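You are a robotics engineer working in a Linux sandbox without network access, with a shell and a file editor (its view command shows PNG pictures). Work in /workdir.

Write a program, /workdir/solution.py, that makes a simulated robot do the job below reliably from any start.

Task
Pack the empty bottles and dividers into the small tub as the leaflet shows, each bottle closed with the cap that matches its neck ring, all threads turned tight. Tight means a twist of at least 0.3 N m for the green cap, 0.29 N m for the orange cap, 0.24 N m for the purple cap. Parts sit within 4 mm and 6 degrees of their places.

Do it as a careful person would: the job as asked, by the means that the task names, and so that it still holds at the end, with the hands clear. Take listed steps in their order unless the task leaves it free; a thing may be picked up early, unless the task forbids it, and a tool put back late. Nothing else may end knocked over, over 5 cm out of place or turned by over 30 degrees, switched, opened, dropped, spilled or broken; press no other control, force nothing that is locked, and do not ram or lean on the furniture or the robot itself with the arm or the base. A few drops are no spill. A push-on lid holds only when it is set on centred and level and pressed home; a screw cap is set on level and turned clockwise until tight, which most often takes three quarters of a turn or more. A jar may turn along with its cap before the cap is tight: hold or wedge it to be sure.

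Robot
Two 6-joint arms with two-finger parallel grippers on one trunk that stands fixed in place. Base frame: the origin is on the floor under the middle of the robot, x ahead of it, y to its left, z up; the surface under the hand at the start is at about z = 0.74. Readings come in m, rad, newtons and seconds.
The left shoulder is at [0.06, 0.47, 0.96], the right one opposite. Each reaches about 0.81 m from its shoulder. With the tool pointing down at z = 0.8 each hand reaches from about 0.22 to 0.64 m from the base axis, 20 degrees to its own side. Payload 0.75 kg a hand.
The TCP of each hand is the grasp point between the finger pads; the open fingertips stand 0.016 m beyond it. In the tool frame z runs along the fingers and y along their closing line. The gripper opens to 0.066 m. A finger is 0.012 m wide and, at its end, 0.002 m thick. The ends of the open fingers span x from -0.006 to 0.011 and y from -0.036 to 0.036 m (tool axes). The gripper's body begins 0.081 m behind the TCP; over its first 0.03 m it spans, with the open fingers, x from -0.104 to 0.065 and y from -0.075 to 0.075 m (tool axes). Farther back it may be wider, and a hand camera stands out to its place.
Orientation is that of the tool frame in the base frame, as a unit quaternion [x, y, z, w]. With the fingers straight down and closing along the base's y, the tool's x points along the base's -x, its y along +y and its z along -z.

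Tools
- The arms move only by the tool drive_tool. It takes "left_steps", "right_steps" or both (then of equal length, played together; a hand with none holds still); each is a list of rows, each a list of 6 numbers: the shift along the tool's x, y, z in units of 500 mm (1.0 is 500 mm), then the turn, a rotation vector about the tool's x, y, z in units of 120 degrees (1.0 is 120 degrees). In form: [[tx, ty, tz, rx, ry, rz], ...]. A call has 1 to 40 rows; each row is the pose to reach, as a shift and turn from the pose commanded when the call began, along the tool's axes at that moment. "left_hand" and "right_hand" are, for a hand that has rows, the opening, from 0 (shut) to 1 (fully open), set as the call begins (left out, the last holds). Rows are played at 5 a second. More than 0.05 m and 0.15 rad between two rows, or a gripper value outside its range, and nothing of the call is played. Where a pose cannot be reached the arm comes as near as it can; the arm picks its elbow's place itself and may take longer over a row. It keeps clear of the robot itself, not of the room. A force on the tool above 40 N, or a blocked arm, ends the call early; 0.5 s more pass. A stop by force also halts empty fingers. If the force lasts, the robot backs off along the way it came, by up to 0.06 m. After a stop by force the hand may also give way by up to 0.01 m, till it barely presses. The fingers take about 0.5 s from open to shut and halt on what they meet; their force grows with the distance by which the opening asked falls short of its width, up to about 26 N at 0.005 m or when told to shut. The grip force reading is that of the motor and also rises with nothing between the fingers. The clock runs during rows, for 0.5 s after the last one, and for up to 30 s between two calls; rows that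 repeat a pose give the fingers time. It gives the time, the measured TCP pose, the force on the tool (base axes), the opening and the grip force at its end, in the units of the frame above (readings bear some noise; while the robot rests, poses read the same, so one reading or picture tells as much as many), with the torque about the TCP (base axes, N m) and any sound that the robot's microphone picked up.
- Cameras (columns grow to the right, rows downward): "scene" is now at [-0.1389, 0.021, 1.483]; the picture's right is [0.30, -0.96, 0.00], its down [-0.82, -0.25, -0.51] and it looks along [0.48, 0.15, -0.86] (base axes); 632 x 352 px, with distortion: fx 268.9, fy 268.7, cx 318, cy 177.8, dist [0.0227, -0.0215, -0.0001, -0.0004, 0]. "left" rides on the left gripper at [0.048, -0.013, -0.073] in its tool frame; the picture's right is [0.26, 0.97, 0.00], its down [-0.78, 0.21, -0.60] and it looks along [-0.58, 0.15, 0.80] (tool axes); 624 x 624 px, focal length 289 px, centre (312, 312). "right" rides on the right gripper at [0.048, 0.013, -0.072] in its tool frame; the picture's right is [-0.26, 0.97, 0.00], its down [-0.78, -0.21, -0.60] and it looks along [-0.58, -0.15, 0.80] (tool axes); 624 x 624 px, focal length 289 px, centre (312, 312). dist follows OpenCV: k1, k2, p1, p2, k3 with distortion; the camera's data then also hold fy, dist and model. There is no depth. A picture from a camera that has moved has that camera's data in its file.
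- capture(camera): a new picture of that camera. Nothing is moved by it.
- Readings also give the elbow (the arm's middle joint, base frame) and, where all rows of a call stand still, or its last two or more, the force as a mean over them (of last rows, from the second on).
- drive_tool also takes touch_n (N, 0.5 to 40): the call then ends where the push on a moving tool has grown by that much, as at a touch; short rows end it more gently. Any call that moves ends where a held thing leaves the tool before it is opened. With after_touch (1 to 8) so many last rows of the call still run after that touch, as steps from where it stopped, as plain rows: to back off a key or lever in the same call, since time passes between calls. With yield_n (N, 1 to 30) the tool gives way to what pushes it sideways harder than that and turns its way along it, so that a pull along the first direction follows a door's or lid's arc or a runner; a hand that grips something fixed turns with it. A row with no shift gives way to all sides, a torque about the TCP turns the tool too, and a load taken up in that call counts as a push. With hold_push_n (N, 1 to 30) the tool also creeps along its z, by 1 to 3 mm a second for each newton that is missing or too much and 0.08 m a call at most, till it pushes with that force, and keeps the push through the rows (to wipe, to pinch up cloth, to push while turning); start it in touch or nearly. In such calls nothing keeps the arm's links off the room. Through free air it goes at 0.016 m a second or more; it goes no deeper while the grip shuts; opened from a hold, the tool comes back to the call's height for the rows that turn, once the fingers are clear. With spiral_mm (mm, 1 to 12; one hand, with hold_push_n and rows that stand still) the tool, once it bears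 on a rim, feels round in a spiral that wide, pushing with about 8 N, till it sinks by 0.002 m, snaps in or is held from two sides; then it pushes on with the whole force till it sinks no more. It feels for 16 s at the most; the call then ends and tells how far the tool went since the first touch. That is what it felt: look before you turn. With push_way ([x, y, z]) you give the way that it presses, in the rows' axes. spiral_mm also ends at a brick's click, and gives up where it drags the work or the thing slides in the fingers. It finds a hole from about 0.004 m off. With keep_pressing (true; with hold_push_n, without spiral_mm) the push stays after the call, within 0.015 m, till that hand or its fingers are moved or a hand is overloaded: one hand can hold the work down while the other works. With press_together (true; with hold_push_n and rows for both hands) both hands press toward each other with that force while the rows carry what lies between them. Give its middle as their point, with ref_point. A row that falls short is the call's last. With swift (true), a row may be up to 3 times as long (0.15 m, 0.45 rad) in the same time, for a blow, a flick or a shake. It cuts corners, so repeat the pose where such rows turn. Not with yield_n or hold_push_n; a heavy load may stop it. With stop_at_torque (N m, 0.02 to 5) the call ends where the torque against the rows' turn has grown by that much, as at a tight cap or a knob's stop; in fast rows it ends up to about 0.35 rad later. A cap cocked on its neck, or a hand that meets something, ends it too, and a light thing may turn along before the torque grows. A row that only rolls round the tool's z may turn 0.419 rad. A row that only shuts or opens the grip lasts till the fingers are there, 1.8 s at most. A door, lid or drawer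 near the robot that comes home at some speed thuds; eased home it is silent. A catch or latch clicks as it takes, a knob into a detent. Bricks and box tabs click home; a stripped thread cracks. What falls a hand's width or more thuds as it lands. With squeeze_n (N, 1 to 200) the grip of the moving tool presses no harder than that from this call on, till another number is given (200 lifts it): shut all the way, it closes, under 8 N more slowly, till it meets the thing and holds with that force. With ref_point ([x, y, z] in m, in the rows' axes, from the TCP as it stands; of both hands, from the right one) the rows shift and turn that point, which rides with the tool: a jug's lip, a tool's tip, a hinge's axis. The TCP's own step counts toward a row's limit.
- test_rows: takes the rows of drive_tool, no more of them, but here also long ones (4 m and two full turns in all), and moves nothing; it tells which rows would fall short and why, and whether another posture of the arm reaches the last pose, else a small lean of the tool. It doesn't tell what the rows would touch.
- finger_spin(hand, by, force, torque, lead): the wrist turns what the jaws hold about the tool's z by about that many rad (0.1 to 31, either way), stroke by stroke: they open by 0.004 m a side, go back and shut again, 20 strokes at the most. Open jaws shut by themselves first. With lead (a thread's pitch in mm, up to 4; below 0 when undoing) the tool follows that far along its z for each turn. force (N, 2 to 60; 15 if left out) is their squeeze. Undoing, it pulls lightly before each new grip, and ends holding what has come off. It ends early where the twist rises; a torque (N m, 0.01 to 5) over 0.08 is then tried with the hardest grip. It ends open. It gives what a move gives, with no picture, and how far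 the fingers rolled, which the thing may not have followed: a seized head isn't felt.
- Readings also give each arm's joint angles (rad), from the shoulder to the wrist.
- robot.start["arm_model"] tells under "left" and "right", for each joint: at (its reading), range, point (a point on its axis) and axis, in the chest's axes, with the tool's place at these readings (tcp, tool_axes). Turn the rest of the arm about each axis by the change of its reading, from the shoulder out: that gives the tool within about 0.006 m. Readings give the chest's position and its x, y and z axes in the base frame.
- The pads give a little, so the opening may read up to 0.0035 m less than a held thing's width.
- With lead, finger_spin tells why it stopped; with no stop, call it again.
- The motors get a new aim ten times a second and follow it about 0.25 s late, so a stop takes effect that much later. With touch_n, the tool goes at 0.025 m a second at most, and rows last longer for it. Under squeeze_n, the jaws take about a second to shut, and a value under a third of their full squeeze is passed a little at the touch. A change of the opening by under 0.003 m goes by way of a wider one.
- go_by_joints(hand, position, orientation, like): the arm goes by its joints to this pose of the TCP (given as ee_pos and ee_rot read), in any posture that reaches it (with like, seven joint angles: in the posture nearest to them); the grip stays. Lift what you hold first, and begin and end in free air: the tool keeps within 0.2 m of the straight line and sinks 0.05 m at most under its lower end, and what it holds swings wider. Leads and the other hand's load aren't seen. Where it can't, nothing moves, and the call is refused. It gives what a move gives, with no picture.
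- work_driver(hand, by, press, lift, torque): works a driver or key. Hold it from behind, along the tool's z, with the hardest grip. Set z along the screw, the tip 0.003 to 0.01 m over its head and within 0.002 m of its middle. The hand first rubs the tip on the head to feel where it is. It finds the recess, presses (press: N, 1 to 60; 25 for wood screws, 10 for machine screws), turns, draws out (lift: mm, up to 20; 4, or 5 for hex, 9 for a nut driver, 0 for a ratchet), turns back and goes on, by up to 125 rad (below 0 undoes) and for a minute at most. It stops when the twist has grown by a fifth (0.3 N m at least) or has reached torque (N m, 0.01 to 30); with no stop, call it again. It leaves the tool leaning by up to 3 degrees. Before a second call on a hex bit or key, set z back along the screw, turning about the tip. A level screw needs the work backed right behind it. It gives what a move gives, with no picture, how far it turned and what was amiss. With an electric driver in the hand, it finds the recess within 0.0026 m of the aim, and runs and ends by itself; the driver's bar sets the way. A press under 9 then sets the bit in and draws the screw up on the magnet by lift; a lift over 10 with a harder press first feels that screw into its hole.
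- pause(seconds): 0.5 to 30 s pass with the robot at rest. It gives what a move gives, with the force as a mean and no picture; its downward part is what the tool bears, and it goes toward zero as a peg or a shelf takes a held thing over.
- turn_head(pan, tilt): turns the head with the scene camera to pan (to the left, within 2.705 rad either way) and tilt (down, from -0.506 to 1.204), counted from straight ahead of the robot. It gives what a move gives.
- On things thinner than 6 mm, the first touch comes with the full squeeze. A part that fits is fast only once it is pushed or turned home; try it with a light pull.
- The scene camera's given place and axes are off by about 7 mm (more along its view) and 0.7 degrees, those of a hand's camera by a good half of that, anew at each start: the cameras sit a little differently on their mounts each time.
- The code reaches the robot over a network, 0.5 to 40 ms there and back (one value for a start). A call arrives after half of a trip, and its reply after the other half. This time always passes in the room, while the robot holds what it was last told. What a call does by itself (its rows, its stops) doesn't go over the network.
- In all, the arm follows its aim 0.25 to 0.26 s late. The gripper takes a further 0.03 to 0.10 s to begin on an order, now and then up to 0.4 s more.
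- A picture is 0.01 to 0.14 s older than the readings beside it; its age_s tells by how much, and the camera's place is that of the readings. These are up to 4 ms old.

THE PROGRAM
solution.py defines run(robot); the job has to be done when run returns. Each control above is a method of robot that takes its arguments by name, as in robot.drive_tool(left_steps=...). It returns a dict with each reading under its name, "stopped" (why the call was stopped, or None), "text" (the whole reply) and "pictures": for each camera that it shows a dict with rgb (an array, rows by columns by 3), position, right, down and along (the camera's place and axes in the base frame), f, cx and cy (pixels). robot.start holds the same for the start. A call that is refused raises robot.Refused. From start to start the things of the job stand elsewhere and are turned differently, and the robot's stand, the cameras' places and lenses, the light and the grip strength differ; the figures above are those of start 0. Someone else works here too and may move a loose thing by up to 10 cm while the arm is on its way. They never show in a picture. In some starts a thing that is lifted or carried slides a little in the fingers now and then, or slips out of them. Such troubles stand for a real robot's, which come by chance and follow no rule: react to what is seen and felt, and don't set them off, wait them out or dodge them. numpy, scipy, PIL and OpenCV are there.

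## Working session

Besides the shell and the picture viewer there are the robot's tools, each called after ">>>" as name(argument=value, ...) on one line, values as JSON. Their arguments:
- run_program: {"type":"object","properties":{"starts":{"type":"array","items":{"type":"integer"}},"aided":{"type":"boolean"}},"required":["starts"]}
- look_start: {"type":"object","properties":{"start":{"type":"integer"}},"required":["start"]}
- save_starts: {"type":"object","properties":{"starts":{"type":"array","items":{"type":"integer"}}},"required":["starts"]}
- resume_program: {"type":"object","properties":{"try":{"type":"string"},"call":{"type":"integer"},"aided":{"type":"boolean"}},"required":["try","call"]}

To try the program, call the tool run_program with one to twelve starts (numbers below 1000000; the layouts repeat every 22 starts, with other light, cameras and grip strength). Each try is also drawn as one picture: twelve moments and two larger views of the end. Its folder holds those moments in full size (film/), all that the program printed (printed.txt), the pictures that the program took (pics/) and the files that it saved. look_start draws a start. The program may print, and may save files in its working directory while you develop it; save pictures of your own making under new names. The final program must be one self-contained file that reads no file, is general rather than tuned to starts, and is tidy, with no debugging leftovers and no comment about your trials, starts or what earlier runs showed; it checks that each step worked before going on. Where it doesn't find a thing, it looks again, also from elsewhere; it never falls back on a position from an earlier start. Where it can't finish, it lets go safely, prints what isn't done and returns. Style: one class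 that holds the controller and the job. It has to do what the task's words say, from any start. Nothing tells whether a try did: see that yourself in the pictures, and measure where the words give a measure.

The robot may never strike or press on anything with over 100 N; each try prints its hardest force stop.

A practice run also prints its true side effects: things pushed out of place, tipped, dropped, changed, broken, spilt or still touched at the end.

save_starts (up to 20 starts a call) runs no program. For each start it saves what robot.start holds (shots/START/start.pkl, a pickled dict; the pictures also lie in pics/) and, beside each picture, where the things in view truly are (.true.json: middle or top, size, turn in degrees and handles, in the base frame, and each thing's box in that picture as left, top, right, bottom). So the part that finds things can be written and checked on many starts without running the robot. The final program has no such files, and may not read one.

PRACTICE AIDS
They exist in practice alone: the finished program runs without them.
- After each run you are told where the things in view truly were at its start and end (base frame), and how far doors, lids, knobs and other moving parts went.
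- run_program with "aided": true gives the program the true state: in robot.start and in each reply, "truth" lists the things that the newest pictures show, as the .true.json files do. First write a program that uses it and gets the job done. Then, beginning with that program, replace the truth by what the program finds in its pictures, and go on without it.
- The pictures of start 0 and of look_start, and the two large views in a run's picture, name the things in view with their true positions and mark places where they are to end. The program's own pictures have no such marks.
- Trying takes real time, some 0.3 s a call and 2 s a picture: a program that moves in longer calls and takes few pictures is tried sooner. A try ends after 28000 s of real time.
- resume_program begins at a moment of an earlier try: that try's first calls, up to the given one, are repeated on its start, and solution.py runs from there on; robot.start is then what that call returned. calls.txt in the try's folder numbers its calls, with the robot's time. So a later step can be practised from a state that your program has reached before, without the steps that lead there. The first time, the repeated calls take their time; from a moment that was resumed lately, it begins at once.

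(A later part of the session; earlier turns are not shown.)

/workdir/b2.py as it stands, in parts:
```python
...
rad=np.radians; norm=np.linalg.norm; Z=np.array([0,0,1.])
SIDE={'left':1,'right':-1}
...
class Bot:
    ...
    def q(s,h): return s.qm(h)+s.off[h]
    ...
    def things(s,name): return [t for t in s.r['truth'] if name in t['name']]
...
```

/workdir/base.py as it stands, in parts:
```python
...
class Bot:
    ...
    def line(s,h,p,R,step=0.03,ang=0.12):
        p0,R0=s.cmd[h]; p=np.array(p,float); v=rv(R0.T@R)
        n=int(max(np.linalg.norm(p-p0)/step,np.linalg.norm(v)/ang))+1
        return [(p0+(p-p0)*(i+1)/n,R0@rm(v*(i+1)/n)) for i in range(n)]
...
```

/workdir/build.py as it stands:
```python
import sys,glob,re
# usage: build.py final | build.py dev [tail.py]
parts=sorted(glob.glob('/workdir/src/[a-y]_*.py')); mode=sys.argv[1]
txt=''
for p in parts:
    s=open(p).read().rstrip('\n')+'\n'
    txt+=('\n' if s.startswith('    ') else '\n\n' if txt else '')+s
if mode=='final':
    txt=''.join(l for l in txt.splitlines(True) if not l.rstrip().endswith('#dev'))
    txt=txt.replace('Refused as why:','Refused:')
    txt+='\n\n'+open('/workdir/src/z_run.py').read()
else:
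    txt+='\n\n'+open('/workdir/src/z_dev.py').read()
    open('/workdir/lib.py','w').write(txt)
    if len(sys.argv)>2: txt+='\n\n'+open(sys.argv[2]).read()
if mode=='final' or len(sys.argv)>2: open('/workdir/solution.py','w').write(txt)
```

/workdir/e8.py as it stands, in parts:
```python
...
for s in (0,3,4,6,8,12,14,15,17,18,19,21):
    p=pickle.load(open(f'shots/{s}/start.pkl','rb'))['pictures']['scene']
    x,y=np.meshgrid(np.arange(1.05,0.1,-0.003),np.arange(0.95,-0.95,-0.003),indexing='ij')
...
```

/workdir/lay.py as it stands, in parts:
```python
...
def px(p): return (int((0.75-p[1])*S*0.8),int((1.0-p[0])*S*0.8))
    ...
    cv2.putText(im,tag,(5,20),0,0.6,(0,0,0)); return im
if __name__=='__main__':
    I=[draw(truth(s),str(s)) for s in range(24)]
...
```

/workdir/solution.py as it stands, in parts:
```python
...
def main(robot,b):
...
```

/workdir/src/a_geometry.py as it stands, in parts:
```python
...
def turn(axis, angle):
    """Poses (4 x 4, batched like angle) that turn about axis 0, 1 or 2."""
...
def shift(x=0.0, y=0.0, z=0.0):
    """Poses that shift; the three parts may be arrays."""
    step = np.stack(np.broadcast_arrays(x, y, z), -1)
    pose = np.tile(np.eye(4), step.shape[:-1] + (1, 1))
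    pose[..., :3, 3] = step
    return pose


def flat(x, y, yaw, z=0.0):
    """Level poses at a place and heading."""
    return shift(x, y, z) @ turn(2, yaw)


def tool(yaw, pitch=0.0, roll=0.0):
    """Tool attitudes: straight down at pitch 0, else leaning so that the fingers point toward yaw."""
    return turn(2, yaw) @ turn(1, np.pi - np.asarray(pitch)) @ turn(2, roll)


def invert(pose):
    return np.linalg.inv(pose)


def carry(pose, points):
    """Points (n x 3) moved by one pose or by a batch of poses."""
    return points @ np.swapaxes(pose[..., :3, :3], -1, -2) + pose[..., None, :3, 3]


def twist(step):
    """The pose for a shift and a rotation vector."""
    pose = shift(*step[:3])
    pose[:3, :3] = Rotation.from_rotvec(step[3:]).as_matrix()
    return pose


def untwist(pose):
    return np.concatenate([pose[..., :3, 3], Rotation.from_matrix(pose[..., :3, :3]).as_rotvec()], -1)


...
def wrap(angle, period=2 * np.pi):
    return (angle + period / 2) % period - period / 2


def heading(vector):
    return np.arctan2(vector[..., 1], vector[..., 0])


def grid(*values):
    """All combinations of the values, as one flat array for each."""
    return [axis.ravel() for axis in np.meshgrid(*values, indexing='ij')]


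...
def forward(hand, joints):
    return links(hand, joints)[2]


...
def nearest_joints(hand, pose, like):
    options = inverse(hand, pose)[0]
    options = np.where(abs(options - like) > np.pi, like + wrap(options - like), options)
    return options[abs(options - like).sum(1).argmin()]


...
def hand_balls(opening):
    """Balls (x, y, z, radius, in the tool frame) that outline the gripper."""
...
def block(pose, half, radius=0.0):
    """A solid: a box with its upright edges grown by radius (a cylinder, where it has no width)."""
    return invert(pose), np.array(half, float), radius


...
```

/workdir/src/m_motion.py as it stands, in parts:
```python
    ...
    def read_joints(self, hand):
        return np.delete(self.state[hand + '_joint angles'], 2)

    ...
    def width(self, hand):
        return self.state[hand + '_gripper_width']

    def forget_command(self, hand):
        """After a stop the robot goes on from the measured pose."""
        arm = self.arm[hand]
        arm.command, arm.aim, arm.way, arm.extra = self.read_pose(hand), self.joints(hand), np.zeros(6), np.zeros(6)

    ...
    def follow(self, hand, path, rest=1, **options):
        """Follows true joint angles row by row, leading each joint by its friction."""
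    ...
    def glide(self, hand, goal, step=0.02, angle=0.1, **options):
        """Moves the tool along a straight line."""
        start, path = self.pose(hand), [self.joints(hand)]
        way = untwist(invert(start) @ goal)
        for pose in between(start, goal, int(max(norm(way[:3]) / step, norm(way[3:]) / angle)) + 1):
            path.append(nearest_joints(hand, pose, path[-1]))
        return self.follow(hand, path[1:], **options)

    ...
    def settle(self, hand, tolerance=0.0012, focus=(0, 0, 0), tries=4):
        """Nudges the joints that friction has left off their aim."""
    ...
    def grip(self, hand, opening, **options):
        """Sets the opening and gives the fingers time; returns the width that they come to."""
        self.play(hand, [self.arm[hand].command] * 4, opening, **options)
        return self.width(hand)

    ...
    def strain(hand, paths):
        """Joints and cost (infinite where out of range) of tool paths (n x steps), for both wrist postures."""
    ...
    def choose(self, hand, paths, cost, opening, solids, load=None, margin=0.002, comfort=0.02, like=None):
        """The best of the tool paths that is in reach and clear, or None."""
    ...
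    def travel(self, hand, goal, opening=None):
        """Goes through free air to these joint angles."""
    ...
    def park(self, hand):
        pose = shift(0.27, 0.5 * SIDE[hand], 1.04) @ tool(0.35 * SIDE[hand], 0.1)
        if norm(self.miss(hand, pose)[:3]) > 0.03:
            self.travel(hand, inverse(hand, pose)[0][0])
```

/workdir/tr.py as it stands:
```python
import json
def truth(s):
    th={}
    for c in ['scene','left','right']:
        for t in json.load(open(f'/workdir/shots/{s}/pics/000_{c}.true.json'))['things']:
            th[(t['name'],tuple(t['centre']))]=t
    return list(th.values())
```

```bash
cd /workdir; cat > src/b_things.py <<'E'
# ---- The things ----
TABLE = 0.74
RIM, FLOOR = 0.09, 0.004  # heights on the tub
TUB_HALF = np.array([0.103, 0.0705])
WALL = np.array([0.0975, 0.065])  # middle of the tub's walls
CELL = np.array([0.0665, 0.0335])
RIB = 0.0335
DIVIDER_LENGTH, DIVIDER_HEIGHT = {'long': 0.189, 'short': 0.124}, 0.096
RACK_PITCH, RACK_FLOOR = 0.0355, 0.008
BOTTLE_HALF, BOTTLE_RADIUS = 0.094, 0.028  # a bottle's x runs from its middle to its neck
CAP_RADIUS, CAP_HEIGHT = 0.0155, 0.015
COLUMNS = ('green', 'orange', 'purple')  # the leaflet's order, from one end of the tub to the other
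TIGHT = {'green': 0.30, 'orange': 0.29, 'purple': 0.24}
UPRIGHT = turn(1, -np.pi / 2)


def solids_of(thing):
    pose = thing.pose
    if thing.kind == 'tub':
        return [block(pose @ shift(*(side * (WALL + 0.002) * axis), RIM / 2), [*np.where(axis, 0.004, TUB_HALF), RIM / 2])
                for side in (1, -1) for axis in np.eye(2)]
    if thing.kind == 'divider':
        return [block(pose, [DIVIDER_LENGTH[thing.sort] / 2, 0.003, DIVIDER_HEIGHT / 2])]
    if thing.kind == 'rack':
        return [block(pose @ shift(z=0.012), [0.036, 0.052, 0.012])]
    if thing.kind == 'cap':
        return [block(pose, [0, 0, CAP_HEIGHT / 2], CAP_RADIUS)]
    return [rod(*carry(pose, np.outer(ends, X)), radius)
            for ends, radius in (((-0.094, 0.045), 0.028), ((0.045, 0.06), 0.023), ((0.06, 0.094), 0.015))]


def balls_of(thing):
    """Balls (x, y, z, radius, in its own frame) that outline a thing."""
    if thing.kind == 'divider':
        half = DIVIDER_LENGTH[thing.sort] / 2
        return np.array([[x, 0, z, 0.003] for x in np.linspace(-half, half, 11) for z in (-0.045, 0, 0.045)])
    if thing.kind == 'rack':
        return np.array([[x, y, 0.012, 0.012] for x in np.linspace(-0.026, 0.026, 4) for y in np.linspace(-0.042, 0.042, 5)])
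    if thing.kind == 'cap':
        return np.array([[0.009 * np.cos(a), 0.009 * np.sin(a), 0, 0.007] for a in np.arange(6) * np.pi / 3])
    return np.array([[x, 0, 0, 0.028] for x in np.linspace(-0.068, 0.035, 6)] + [[0.06, 0, 0, 0.018], [0.08, 0, 0, 0.015]])


def placed_balls(thing, pose):
    balls = balls_of(thing)
    return np.c_[carry(pose, balls[:, :3]), balls[:, 3]]


def tub_room(places, balls):
    """For places of the tub (x, y, yaw), the room to the nearest of the balls, seen from above."""
    room, cos, sin = np.full(places.shape[:-1], 1.0), np.cos(places[..., 2]), np.sin(places[..., 2])
    for x, y, _, radius in balls:
        dx, dy = x - places[..., 0], y - places[..., 1]
        a, b = abs(cos * dx + sin * dy) - TUB_HALF[0] - 0.004, abs(cos * dy - sin * dx) - TUB_HALF[1]
        room = np.minimum(room, np.hypot(np.maximum(a, 0), np.maximum(b, 0)) + np.minimum(np.maximum(a, b), 0) - radius)
    return room


def place_of(pose):
    """x, y and yaw of a level pose."""
    return np.array([pose[0, 3], pose[1, 3], heading(pose[:3, 0])])


def above(poses, *heights):
    """Paths (n x steps) that pass each of the poses at these heights over it."""
    return shift(z=np.array(heights)) @ poses[:, None]
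E
cat > src/k_class.py <<'E'
class Packer:
    """The controller of both arms, what is known of the table, and the job."""

    def __init__(self, robot):
        self.robot, self.state = robot, robot.start
        self.random = np.random.default_rng(0)
        self.arm = {hand: SimpleNamespace(offset=np.zeros(6), mount=np.eye(4), load=None, held=None) for hand in SIDE}
        for hand in SIDE:
            self.forget_command(hand)
        self.things, self.tub, self.rack = [], None, None
        self.edge, self.back = 0.3, 0.7  # x of the table's near edge and of the leaflet's foot
        self.capper = self.holder = self.station = None
        self.forward = 1  # the end of the tub that takes the first colour

    def all(self, kind, **wanted):
        return [thing for thing in self.things
                if thing.kind == kind and all(getattr(thing, key) == value for key, value in wanted.items())]

    def solids(self, *skip):
        """The table, the leaflet with all behind it, and the things that no hand holds."""
        fixed = [block(shift(z=TABLE - 0.5), [2, 2, 0.5]),
                 block(shift(self.back, 0, TABLE) @ turn(1, 0.2) @ shift(0.5, 0, 0.15), [0.5, 2, 0.25])]
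        return fixed + [solid for thing in self.things for solid in solids_of(thing)
                        if thing.place != 'hand' and not any(thing is other for other in skip)]

    def set_tub(self, pose):
        """Notes where the tub is; what sits in it goes along."""
        for thing in self.things:
            if thing.place == 'tub':
                thing.pose = pose @ invert(self.tub.pose) @ thing.pose
        self.tub.pose = pose
E
cat > src/p_handling.py <<'E'
    # ---- Picking up and setting down ----

    def plan_carry(self, hands, thing, grasps, grasp_cost, opening, targets, target_cost, rise, landing=()):
        """The best way to take the thing and set it on one of the targets, or None.

        Grasps (sorts x variants) are tool poses in the thing's frame; the variants of a sort hold it alike.
        """
        solids, bare, plans = self.solids(thing), self.solids(thing, *landing), []
        for hand, (variants, cost) in itertools.product(hands, zip(grasps, grasp_cost)):
            poses = thing.pose @ variants
            paths = np.stack([poses @ shift(z=-0.06), poses @ shift(z=-0.025), poses, shift(z=rise[0]) @ poses], 1)
            pick = self.choose(hand, paths, cost, opening, solids, margin=0.0, comfort=0.012)
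            if pick is None or plans and pick.cost > min(plan.cost for plan in plans):
                continue
            put = self.choose(hand, above(targets @ variants[0], rise[1], rise[1] / 2, 0), target_cost, opening, bare,
                              margin=0.0, comfort=0.012, like=pick.joints[-1])
            if put is not None:
                plans.append(SimpleNamespace(hand=hand, grasp=variants[pick.index], pick=pick, put=put, opening=opening,
                                             target=targets[put.index], rise=rise, cost=pick.cost + put.cost))
        return min(plans, key=lambda plan: plan.cost, default=None)

    def take(self, thing, plan, width):
        """Grips the thing as planned and lifts it; False where it has moved or the fingers miss it."""
        hand, before = plan.hand, thing.pose
        self.park(OTHER[hand])
        self.travel(hand, plan.pick.joints[0], plan.opening)
        if not self.look_at(thing, hand) or norm(untwist(invert(before) @ thing.pose) * [1, 1, 1, 0.1, 0.1, 0.1]) > 0.015:
            return False
        goal = thing.pose @ plan.grasp
        self.glide(hand, goal @ shift(z=-0.028))
        self.settle(hand, 0.0015)
        self.glide(hand, goal, step=0.012)
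        self.settle(hand, 0.0015, tries=2)
        got = self.grip(hand, 0)
        self.note('take', thing.kind, thing.sort, 'width', got, 'miss', self.miss(hand) * 1000)  #dev
        if not width[0] < got < width[1]:
            self.let_go(hand, plan.opening)
            return False
        self.note_held(hand, thing, plan.grasp)
        self.glide(hand, shift(z=plan.rise[0]) @ self.pose(hand), step=0.015)
        return self.holds(hand)

    def note_held(self, hand, thing, grasp):
        """Notes the thing's pose in the tool; the pads have centred it and squared it up."""
        error = untwist(invert(self.pose(hand)) @ thing.pose @ grasp) * [1, 0, 1, 0, 1, 0]
        self.set_held(hand, thing, twist(error) @ invert(grasp))
        thing.place, self.arm[hand].held_width = 'hand', self.width(hand)

    def set_held(self, hand, thing, pose):
        arm = self.arm[hand]
        arm.held, arm.hold, arm.load = thing, pose, placed_balls(thing, pose)

    def holds(self, hand):
        """Whether the fingers still have their thing between them."""
        arm = self.arm[hand]
        if self.width(hand) < 0.6 * arm.held_width - 0.0002:
            self.note('lost', arm.held.kind, self.width(hand), arm.held_width)  #dev
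            arm.held.place, arm.held, arm.load = 'lost', None, None
        return arm.held is not None

    def let_go(self, hand, opening, place='table'):
        """Opens the fingers and draws them back."""
        arm = self.arm[hand]
        if arm.held:
            arm.held.pose, arm.held.place = self.pose(hand) @ arm.hold, place
        arm.held = arm.load = None
        self.grip(hand, opening)
        pose = self.pose(hand)
        self.glide(hand, shift(z=0.02) @ pose @ shift(z=-0.045))

    def bring_over(self, hand, plan, target):
        """Carries the held thing to its height over the target."""
        arm = self.arm[hand]
        hover = shift(z=plan.rise[1]) @ target @ invert(arm.hold)
        self.travel(hand, nearest_joints(hand, hover, plan.put.joints[0]))
        return self.holds(hand)

    def lower(self, hand, goal, heights, focus=(0, 0, 0), limit=0.0045):
        """Comes down on the goal by way of these heights over it; returns the height at which it is held up, or None."""
        for height in heights:
            self.glide(hand, shift(z=height) @ goal, step=0.008)
            miss = self.miss(hand, shift(z=height) @ goal, focus)
            self.note('lower', height, miss * 1000)  #dev
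            if miss[2] < -limit:
                return height - miss[2]
        return None

    # ---- Making room ----

    @staticmethod
    def body_grasps():
        along, pitch, roll = grid([-0.04, -0.005], rad([-45, -30, -15, 0, 15, 30, 45]), [0, np.pi])
        grasps = shift(along) @ tool(0, pitch, roll) @ shift(z=-0.003)
        return grasps[:, None], (pitch / 0.5) ** 2 + 15 * abs(along) + 2 * (roll > 0)

    @staticmethod
    def neck_grasps():
        pitch = rad([20, 30, 40])
        return (shift(0.086) @ tool(np.pi, pitch))[:, None], (pitch - rad(30)) ** 2 * 20

    @staticmethod
    def cap_grasps(pitches):
        pitch, yaw = np.meshgrid(rad(pitches), rad(np.arange(0, 360, 15)), indexing='ij')
        return shift(z=0.004) @ tool(yaw, pitch) @ shift(-0.002 * np.sin(pitch), 0, -0.007), (rad(pitches) / 0.6) ** 2

    def owner(self, thing):
        """The hand on the thing's side of the rack."""
        return 'left' if thing.pose[1, 3] > self.rack.pose[1, 3] else 'right'

    def neck_strain(self, hand, poses):
        """How hard it is to take lying bottles by the neck."""
        return np.min([self.strain(hand, above(poses @ grasp[0], 0, 0.12))[1].min(0) + cost
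                       for grasp, cost in zip(*self.neck_grasps())], 0)

    def free_spots(self, thing, hand, keep_out):
        """Free places on the hand's side of the table, and how unhandy each is."""
        bottle, side = thing.kind == 'bottle', SIDE[hand]
        x, y, yaw = grid(np.arange(self.edge + 0.035, self.back - 0.03, 0.02), side * np.arange(0.08, 0.52, 0.015),
                         np.pi + rad([-40, -20, 0, 20, 40]) if bottle else [0])
        poses, balls = flat(x, y, yaw, TABLE + (BOTTLE_RADIUS if bottle else CAP_HEIGHT / 2)), balls_of(thing)
        points = carry(poses, balls[:, :3])
        room = (gap(points, self.solids(thing)[1:] + keep_out) - balls[:, 3]).min(1)
        free = (room > 0.02) & (points[..., 0].min(1) > self.edge + 0.03) & (abs(points[..., 1]).max(1) < 0.51)
        poses, room, yaw = poses[free], room[free], yaw[free]
        cost = 60 * np.maximum(0.035 - room, 0) + 25 * abs(abs(poses[:, 1, 3]) - (0.5 if hand == self.capper else 0.3))
        if bottle:
            cost += self.neck_strain(hand, poses) + 3 * abs(yaw - np.pi)
        else:
            cost += 10 * abs(poses[:, 0, 3] - self.edge - 0.06)
        best = np.argsort(cost)[:400]
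        return poses[best], cost[best]

    def put_aside(self, thing, hand, keep_out):
        """Lays a bottle or cap on a free spot, a bottle with its neck toward the robot."""
        for _ in range(4):
            if thing.place == 'lost':
                self.find_again(thing)
            bottle, (targets, cost) = thing.kind == 'bottle', self.free_spots(thing, hand, keep_out)
            if not bottle:
                targets, cost = (targets[:60, None] @ turn(2, np.arange(4) * np.pi / 2)).reshape(-1, 4, 4), cost[:60].repeat(4)
            grasps = self.body_grasps() if bottle else self.cap_grasps([0, 20, 35, 50])
            plan = self.plan_carry([hand], thing, *grasps, 0.066 if bottle else 0.05, targets, cost, (0.09, 0.07))
            if plan is None:
                raise RuntimeError('the %s %s cannot be moved' % (thing.sort, thing.kind))
            self.note('aside', thing.kind, thing.sort, place_of(thing.pose), place_of(plan.target), plan.cost)  #dev
            if self.take(thing, plan, (0.045, 0.06) if bottle else (0.026, 0.034)) and self.bring_over(hand, plan, plan.target):
                self.glide(hand, shift(z=0.0005) @ plan.target @ invert(self.arm[hand].hold), step=0.012)
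                self.let_go(hand, plan.opening)
                thing.pose = plan.target
                if self.look_at(thing, hand):
                    return
        raise RuntimeError('the %s %s could not be moved' % (thing.sort, thing.kind))
E
cat > src/q_tub.py <<'E'
    # ---- Bringing the tub into reach ----

    def station_cost(self, places, capper, standing):
        """How badly the tub serves at these places, with its +y side toward the holding arm.

        The capping arm has to come straight down on that row, the other one to reach it from the side.
        """
        poses, holder = flat(*places.T), OTHER[capper]
        row = carry(poses, np.array([[x, CELL[1], 0] for x in (-CELL[0], CELL[0])]))[..., :2]
        near, far = (norm(row - SHOULDER[hand][:2], axis=-1).max(1) for hand in (capper, holder))
        askew = wrap(heading(SHOULDER[holder][:2] - row.mean(1)) - places[:, 2] - np.pi / 2)
        rack = gap(poses[:, :3, 3] + (TABLE + 0.012) * Z, solids_of(self.rack))
        cost = ((np.maximum(near - 0.51, 0) / 0.01) ** 2 + (np.maximum(far - 0.69, 0) / 0.015) ** 2 + (askew / 0.12) ** 2
                + (np.maximum(0.15 - rack, 0) / 0.008) ** 2 + (np.maximum(self.edge + 0.13 - places[:, 0], 0) / 0.015) ** 2)
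        for divider in self.all('divider', place='rack') if standing else []:
            cost += (np.maximum(0.03 - tub_room(places, placed_balls(divider, divider.pose)), 0) / 0.003) ** 2
        return cost

    def best_station(self, capper, standing=False):
        side = SIDE[capper]
        places = np.stack(grid(np.arange(0.3, 0.55, 0.005), side * np.arange(0.05, 0.35, 0.005),
                               np.pi / 2 + side * rad(np.arange(40, 90, 3))), -1)
        cost = self.station_cost(places, capper, standing)
        return places[cost.argmin()], cost.min()

    def choose_sides(self):
        """The arm that has the more room beside the rack screws the caps on."""
        cost = {hand: self.best_station(hand)[1] + 30 * SIDE[hand] * self.rack.pose[1, 3] for hand in SIDE}
        self.capper = min(cost, key=cost.get)
        self.holder, self.station = OTHER[self.capper], self.best_station(self.capper)[0]

    def tub_way(self, goal):
        """Places (x, y, yaw) along which the tub can slide to the goal, around the rack and loose things."""
        start, step, turns = place_of(self.tub.pose), 0.015, 18
        axes = [start[0] + step * np.arange(-28, 20), start[1] + step * np.arange(-38, 39), start[2] + np.arange(turns) * np.pi / turns]
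        axes[0] = axes[0][(axes[0] > min(self.edge + 0.07, start[0] - step)) & (axes[0] < max(0.7, start[0] + step))]
        axes[1] = axes[1][abs(axes[1]) < max(0.34, abs(start[1]) + step)]
        places = np.stack(np.meshgrid(*axes, indexing='ij'), -1)
        fixed = [placed_balls(thing, thing.pose) for thing in [self.rack] + self.all('divider', place='rack')]
        fixed.append([[self.back + 1, start[1], 0, 1]])
        loose = [placed_balls(thing, thing.pose) for thing in self.all('bottle', place='table') + self.all('cap', place='table')]
        toll = 1 + (np.maximum(0.03 - tub_room(places, np.vstack(fixed)), 0) / 0.005) ** 2
        if loose:
            toll += 4 * np.clip(1 - tub_room(places, np.vstack(loose)) / 0.02, 0, 1)
        toll += 20 * np.maximum(places[..., 0] - 0.55, 0)
        index = np.arange(toll.size).reshape(toll.shape)
        tails, heads, lengths = [], [], []
        for move in list(itertools.product((-1, 0, 1), repeat=3))[:13]:
            inner = tuple(slice(max(d, 0), n + min(d, 0)) for d, n in zip(move[:2], toll.shape))
            tails.append(index[inner].ravel())
            heads.append(np.roll(index, move, (0, 1, 2))[inner].ravel())
            lengths.append(norm(move) * (toll.flat[tails[-1]] + toll.flat[heads[-1]]))
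        graph = sparse.csr_matrix((np.concatenate(lengths), (np.concatenate(tails), np.concatenate(heads))), (toll.size,) * 2)
        first, last = (index.flat[(norm(places[..., :2] - end[:2], axis=-1) + abs(wrap(places[..., 2] - end[2], np.pi))).argmin()]
                       for end in (start, goal))
        previous, nodes = csgraph.dijkstra(graph, False, last, return_predecessors=True)[1], [first]
        while nodes[-1] != last:
            nodes.append(previous[nodes[-1]])
        way = np.vstack([start, places.reshape(-1, 3)[nodes[1:-1]], goal])
        way[:, 2] = np.unwrap(way[:, 2], period=np.pi)
        for _ in range(3):
            way[1:-1] = (way[:-2] + 2 * way[1:-1] + way[2:]) / 4
        return way

    def wall_grasps(self):
        """Tool poses in the tub's frame that pinch a wall at its rim, and their cost."""
        grasps, cost = [], []
        for quarter in range(4):
            depth = WALL[1 - quarter % 2]
            along, pitch, roll = grid([-0.04, 0.04] if quarter % 2 else [-0.066, 0, 0.066],
                                      rad([-50, -35, -20, 0, 20, 35, 50]), [0, np.pi])
            grasps.append(turn(2, quarter * np.pi / 2) @ shift(along, depth, RIM - 0.009) @ tool(0, pitch, roll) @ shift(z=-0.007))
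            cost.append((pitch / 0.5) ** 2 + 400 * (along ** 2 + depth ** 2))
        return np.vstack(grasps), np.concatenate(cost)

    def drag_tub(self, way):
        """Pinches the wall where that takes the tub farthest along the way, and slides it there."""
        grasps, cost = self.wall_grasps()
        poses = flat(*way.T, TABLE) @ grasps[:, None]
        paths = np.concatenate([poses[:, :1] @ shift(z=-0.06), poses], 1)
        cargo = [thing for thing in self.things if thing.place == 'tub']
        solids, drag = self.solids(self.tub, *cargo), None
        balls = hand_balls(0.024)
        inside = (gap(carry(poses[:, 0], balls[:, :3]), [s for thing in cargo for s in solids_of(thing)]) - balls[:, 3]).min(1)
        for count in range(len(way), 1, -1):
            options = [self.choose(hand, paths[:, :count + 1], np.where(inside > 0.002, cost, np.inf), 0.024, solids) for hand in SIDE]
            drag = min(filter(None, options), key=lambda option: option.cost, default=None)
            if drag:
                break
        if drag is None:
            raise RuntimeError('the tub is out of reach')
        hand, before = drag.hand, self.tub.pose
        self.note('drag', hand, count, len(way), way[0], way[count - 1], drag.cost)  #dev
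        self.park(OTHER[hand])
        self.travel(hand, drag.joints[0], 0.024)
        if not self.look_at(self.tub, hand) or norm((self.tub.pose - before)[:3] @ [0.1, 0, 0, 1]) > 0.012:
            return
        goal = self.tub.pose @ grasps[drag.index]
        self.glide(hand, goal @ shift(z=-0.028))
        self.settle(hand, 0.002)
        self.glide(hand, goal, step=0.012)
        if self.grip(hand, 0) < 0.012:
            self.note('pinch', self.width(hand), self.miss(hand) * 1000)  #dev
            hold = invert(self.pose(hand)) @ self.tub.pose
            joints = np.vstack([np.linspace(a, b, 3)[1:] for a, b in zip(drag.joints[1:], drag.joints[2:])])
            self.follow(hand, joints)
            self.settle(hand, 0.003, tries=2)
            self.set_tub(flat(*place_of(self.pose(hand) @ hold), TABLE))
        self.let_go(hand, 0.024)
        self.look_at(self.tub, hand)

    def clear_way(self, way):
        """Lays aside what lies in the tub's way or at its station; tells whether anything did."""
        keep_out = [block(flat(*place, TABLE), [*TUB_HALF, 0.2]) for place in way]
        keep_out.append(block(shift(*self.station[:2], TABLE), [0, 0, 0.2], 0.125))
        moved = False
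        for thing in sorted(self.all('bottle', place='table') + self.all('cap', place='table'),
                            key=lambda thing: (thing.kind != 'bottle', -abs(thing.pose[1, 3]))):
            balls = placed_balls(thing, thing.pose)
            if (gap(balls[:, :3], keep_out[2:]) - balls[:, 3]).min() < 0.008:
                self.put_aside(thing, self.owner(thing), keep_out)
                moved = True
        return moved

    def bring_tub(self, standing=False):
        """Slides the tub to where both arms can work on it."""
        goal, least = self.best_station(self.capper, standing)
        for _ in range(10):
            place = place_of(self.tub.pose)
            if self.station_cost(np.array([place, place + [0, 0, np.pi]]), self.capper, standing).min() < least + 3:
                return
            way = self.tub_way(goal)
            if not self.clear_way(way):
                self.drag_tub(way)
        raise RuntimeError('the tub could not be brought into reach')
E
cat > src/z_dev.py <<'E'
import pickle, time, os, traceback
np.set_printoptions(precision=4,suppress=True,linewidth=220)
OFF={0:{'left':[0.1,-0.9,1.1,0.4,-1.4,-0.5],'right':[0.4,-0.1,0,-1,-0.1,3.4]},9:{'left':[0.5,0.2,-0.2,-1.3,0.2,-2.3],'right':[-0.4,0.6,-0.8,0.2,1.2,2.]}}
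COL={'lime':'green','peach':'orange','cherry':'purple'}
def from_truth(t):
    w=t['name'].split(); c=t['centre']; yaw=rad(t['yaw']); kind=w[-1]
    if kind=='tub': return kind,'small',flat(c[0],c[1],yaw,c[2]-0.045)
    if kind=='bottle': return kind,COL[w[1]],flat(c[0],c[1],yaw-np.pi/2,c[2]+(0.001 if t['tilt']>80 else 0))@turn(1,rad(t['tilt']-90))
    return kind,w[0],flat(c[0],c[1],yaw,c[2]+(0.0005 if kind=='cap' else 0))
class Dev(Packer):
    calls=0; quiet=False
    def note(self,*a):
        with open('out.txt','a') as f: print(f"[{self.calls} t={self.state.get('clock')}]",*[np.round(x,4) if isinstance(x,float) else x for x in a],file=f)
    def trace(self,hand,tag=''):
        s=self.state; extra=[l for l in s['text'].split('\n') if not l.startswith(('left_','right_','chest','head','clock')) and 'joints allow' not in l]
        if s['stopped'] or extra: self.note('!!',hand,s['stopped'],*extra)
        with open('trace.txt','a') as f: print(self.calls,s['clock'],hand[0],tag,self.pose(hand)[:3,3],(self.miss(hand)*1000).round(1),'F',s[hand+'_force'],'T',s[hand+'_ft_torque'],'w',self.width(hand),file=f)
    def truths(self,thing):
        T=[t for t in self.state.get('truth') or [] if from_truth(t)[:2]==(thing.kind,thing.sort)]
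        p=(self.pose(h)@self.arm[h].hold if (h:=next((h for h in SIDE if self.arm[h].held is thing),None)) else thing.pose)[:3,3]
        return min(T,key=lambda t:norm(from_truth(t)[2][:3,3]-p),default=None)
    def tell(self,thing,tag=''):
        t=self.truths(thing)
        if t is None: return self.note('truth',tag,thing.kind,'unseen')
        tub=from_truth(self.truths(self.tub))[2]; loc=(invert(tub)@np.r_[t['centre'],1])[:3]*1000
        self.note('truth',tag,t['name'],t['centre'],'yaw',t['yaw'],'tilt',t['tilt'],'in tub',loc.round(1),'tub',place_of(tub)*[1,1,57.296])
    def truth_world(self,truth):
        self.things=[SimpleNamespace(kind=k,sort=s,pose=p,place='rack' if k=='divider' else 'table') for k,s,p in map(from_truth,truth)]
        self.tub=self.all('tub')[0]; D=self.all('divider')
        self.rack=SimpleNamespace(kind='rack',sort='wooden',place='table',pose=flat(*np.mean([d.pose[:2,3] for d in D],0),heading(D[0].pose[:3,0]),TABLE)); self.things.append(self.rack)
    def checkpoint(self,name):
        d={k:v for k,v in self.__dict__.items() if k not in('robot','state')}
        pickle.dump(d,open(f'cp_{name}.pkl','wb')); self.note('checkpoint',name,'call',self.calls)
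    def restore(self,path):
        st=self.state; self.__dict__.update(pickle.load(open(path,'rb'))); self.state=st
class Truthful(Dev):
    def look_at(self,thing,hand):
        p=from_truth(self.truths(thing))[2]
        if thing.kind=='cap': p=shift(*p[:3,3]-thing.pose[:3,3])@thing.pose
        if thing.kind=='tub' and p[:3,0]@thing.pose[:3,0]<0: p=p@turn(2,np.pi)
        if thing.kind=='tub': self.set_tub(p)
        else: thing.pose=p
        return True
    def find_again(self,thing): self.look_at(thing,None); thing.place='table'
class Counting:
    def __init__(s,robot,owner): s.r=robot; s.o=owner; s.Refused=robot.Refused; s.start=robot.start
    def __getattr__(s,k):
        f=getattr(s.r,k)
        def g(**a):
            r=f(**a); s.o.calls+=1; return r
        return g
def dev_run(robot,cls,main):
    b=cls(robot); b.robot=Counting(robot,b)
    try: main(b)
    except Exception: b.note(traceback.format_exc())
    b.note('cpu',time.process_time())
E
cat > plan_test.py <<'E'
import sys; from lib import *
from tr import truth
import lay
class Refused(Exception): pass
class Fake:
    """kinematic stand-in: rows are reached exactly"""
    Refused=Refused
    def __init__(s,start):
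        r=pickle.load(open(f'/workdir/shots/{start}/start.pkl','rb')); s.start={k:v for k,v in r.items() if k!='pictures'}; s.start['text']=''; s.st=dict(s.start); s.cmd={}
        s.q={h:np.delete(r[h+'_joint angles'],2) for h in SIDE}; s.cmd={h:forward(h,s.q[h]) for h in SIDE}; s.owner=None
    def put(s,h):
        a=s.owner.arm[h]; q=a.aim if np.abs(a.aim-s.q[h]).max()<9 else s.q[h]; T=forward(h,q); s.q[h]=q
        s.st=dict(s.st); s.st[h+'_joint angles']=list(np.insert(q,2,0)); s.st[h+'_ee_pos']=list(T[:3,3]); s.st[h+'_ee_rot']=list(Rotation.from_matrix(T[:3,:3]).as_quat()); return s.st
    def go_by_joints(s,hand,**k): s.st['clock']+=2; return s.put(hand)
    def drive_tool(s,**k):
        h='left' if 'left_steps' in k else 'right'; s.st['clock']+=0.5+0.2*len(k[h+'_steps'])
        if h+'_hand' in k: s.st[h+'_gripper_width']=max(k[h+'_hand']*0.066,s.owner.expect if k[h+'_hand']==0 else 0)
        return s.put(h)
class Offline(Dev):
    expect=0.002
    def look_at(self,thing,hand): return True
    def trace(self,*a): pass
    def tell(self,*a): pass
    def checkpoint(self,*a): pass
    def note(self,*a):
        if a[0] not in('lower','take','pinch'): self.log.append(' '.join(str(np.round(x,3) if isinstance(x,(float,np.ndarray)) else x) for x in a))
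    def take(self,thing,plan,width):
        self.expect=np.mean(width); r=super().take(thing,plan,width); self.expect=0.002; return r
EDGE={0:.245,3:.27,4:.25,6:.25,8:.255,12:.24,14:.31,15:.21,17:.255,18:.305,19:.235,21:.22}
def make(s,cls=None):
    f=Fake(s); b=(cls or Offline)(f); f.owner=b; b.robot=Counting(f,b); b.log=[]; b.truth_world(truth(s))
    b.edge=EDGE.get(s,b.all('divider',sort='long')[0].pose[0,3]-0.14); b.back=b.edge+0.48
    return b
def picture(b,tag):
    im=np.full((395,624,3),255,np.uint8); px=lay.px
    cv2.line(im,px((b.edge,1)),px((b.edge,-1)),(0,0,0)); cv2.line(im,px((b.back,1)),px((b.back,-1)),(0,0,0))
    for t in b.things:
        col={'green':(0,160,0),'orange':(0,120,255),'purple':(160,0,160)}.get(t.sort,(255,0,0))
        if t.kind=='tub': cv2.polylines(im,[np.array([px(p) for p in carry(t.pose,np.array([[1,1,0],[1,-1,0],[-1,-1,0],[-1,1,0]])*[*TUB_HALF,0])])],True,(0,0,0))
        else:
            for x,y,z,r in placed_balls(t,t.pose): cv2.circle(im,px((x,y)),int(r*416),col)
    cv2.putText(im,tag,(5,20),0,0.6,(0,0,0)); return im[60:360]
if __name__=='__main__':
    I=[]
    for s in eval(sys.argv[1]):
        b=make(s); t=time.time(); err=''
        try: exec(sys.argv[2])
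        except RuntimeError as e: err=str(e)
        print(s,b.capper,b.station,'calls',b.calls,'t',round(b.state['clock']),'cpu',round(time.time()-t),err)
        if len(sys.argv)>3: print('   '+'\n   '.join(b.log))
        I.append(picture(b,f'{s} {err}'))
    while len(I)%3: I.append(I[0]*0)
    cv2.imwrite('v/a.png',np.vstack([np.hstack(I[i:i+3]) for i in range(0,len(I),3)]))
E
python3 build.py dev; OMP_NUM_THREADS=1 python3 plan_test.py '[0,6,9]' 'b.choose_sides(); b.bring_tub(True)' v
```

```text
0 right [ 0.375  -0.175   0.4538] calls 62 t 119 cpu 4 
   aside bottle orange [ 0.483 -0.188  3.107] [ 0.6   -0.485  2.793] 3.474
   aside bottle purple [ 0.522 -0.071  0.   ] [ 0.4   -0.455 -2.443] 5.592
   aside cap purple [ 0.358 -0.283 -1.588] [ 0.3   -0.455 -1.571] 8.107
   aside cap green [ 0.326 -0.209 -1.536] [ 0.46  -0.5   -1.571] 8.246
   aside cap orange [ 0.306 -0.049 -1.623] [ 0.34  -0.41  -1.571] 9.756
   drag right 19 19 [0.526 0.101 1.431] [ 0.375 -0.175  0.454] 8.54
6 left [0.38   0.175  2.6878] calls 82 t 169 cpu 4 
   aside bottle orange [ 0.522  0.288 -3.124] [ 0.565  0.485 -2.793] 3.395
   aside bottle purple [0.524 0.185 0.017] [0.365 0.455 2.443] 4.719
   aside bottle green [0.504 0.092 0.052] [ 0.545  0.38  -2.793] 6.034
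   aside cap orange [ 0.322  0.258 -1.553] [ 0.425  0.5   -1.571] 8.119
   aside cap purple [ 0.332  0.205 -1.658] [ 0.305  0.41  -1.571] 9.282
   aside cap green [ 0.318  0.055 -1.431] [0.345 0.35  3.142] 10.957
   drag right 16 22 [ 0.645 -0.084  1.676] [0.465 0.111 2.701] 10.702
   drag left 7 7 [0.465 0.111 2.701] [0.38  0.175 2.688] 2.167
9 right [ 0.37   -0.165   0.4538] calls 38 t 77 cpu 3 
   aside bottle purple [ 0.557 -0.119  0.122] [ 0.508 -0.47  -2.793] 6.929
   aside cap green [ 0.304 -0.26  -1.606] [ 0.308 -0.5   -1.571] 7.208
   aside cap orange [ 0.295 -0.118 -1.658] [ 0.368 -0.5   -1.571] 7.876
   drag right 16 16 [0.574 0.025 0.157] [ 0.37  -0.165  0.454] 5.753
```

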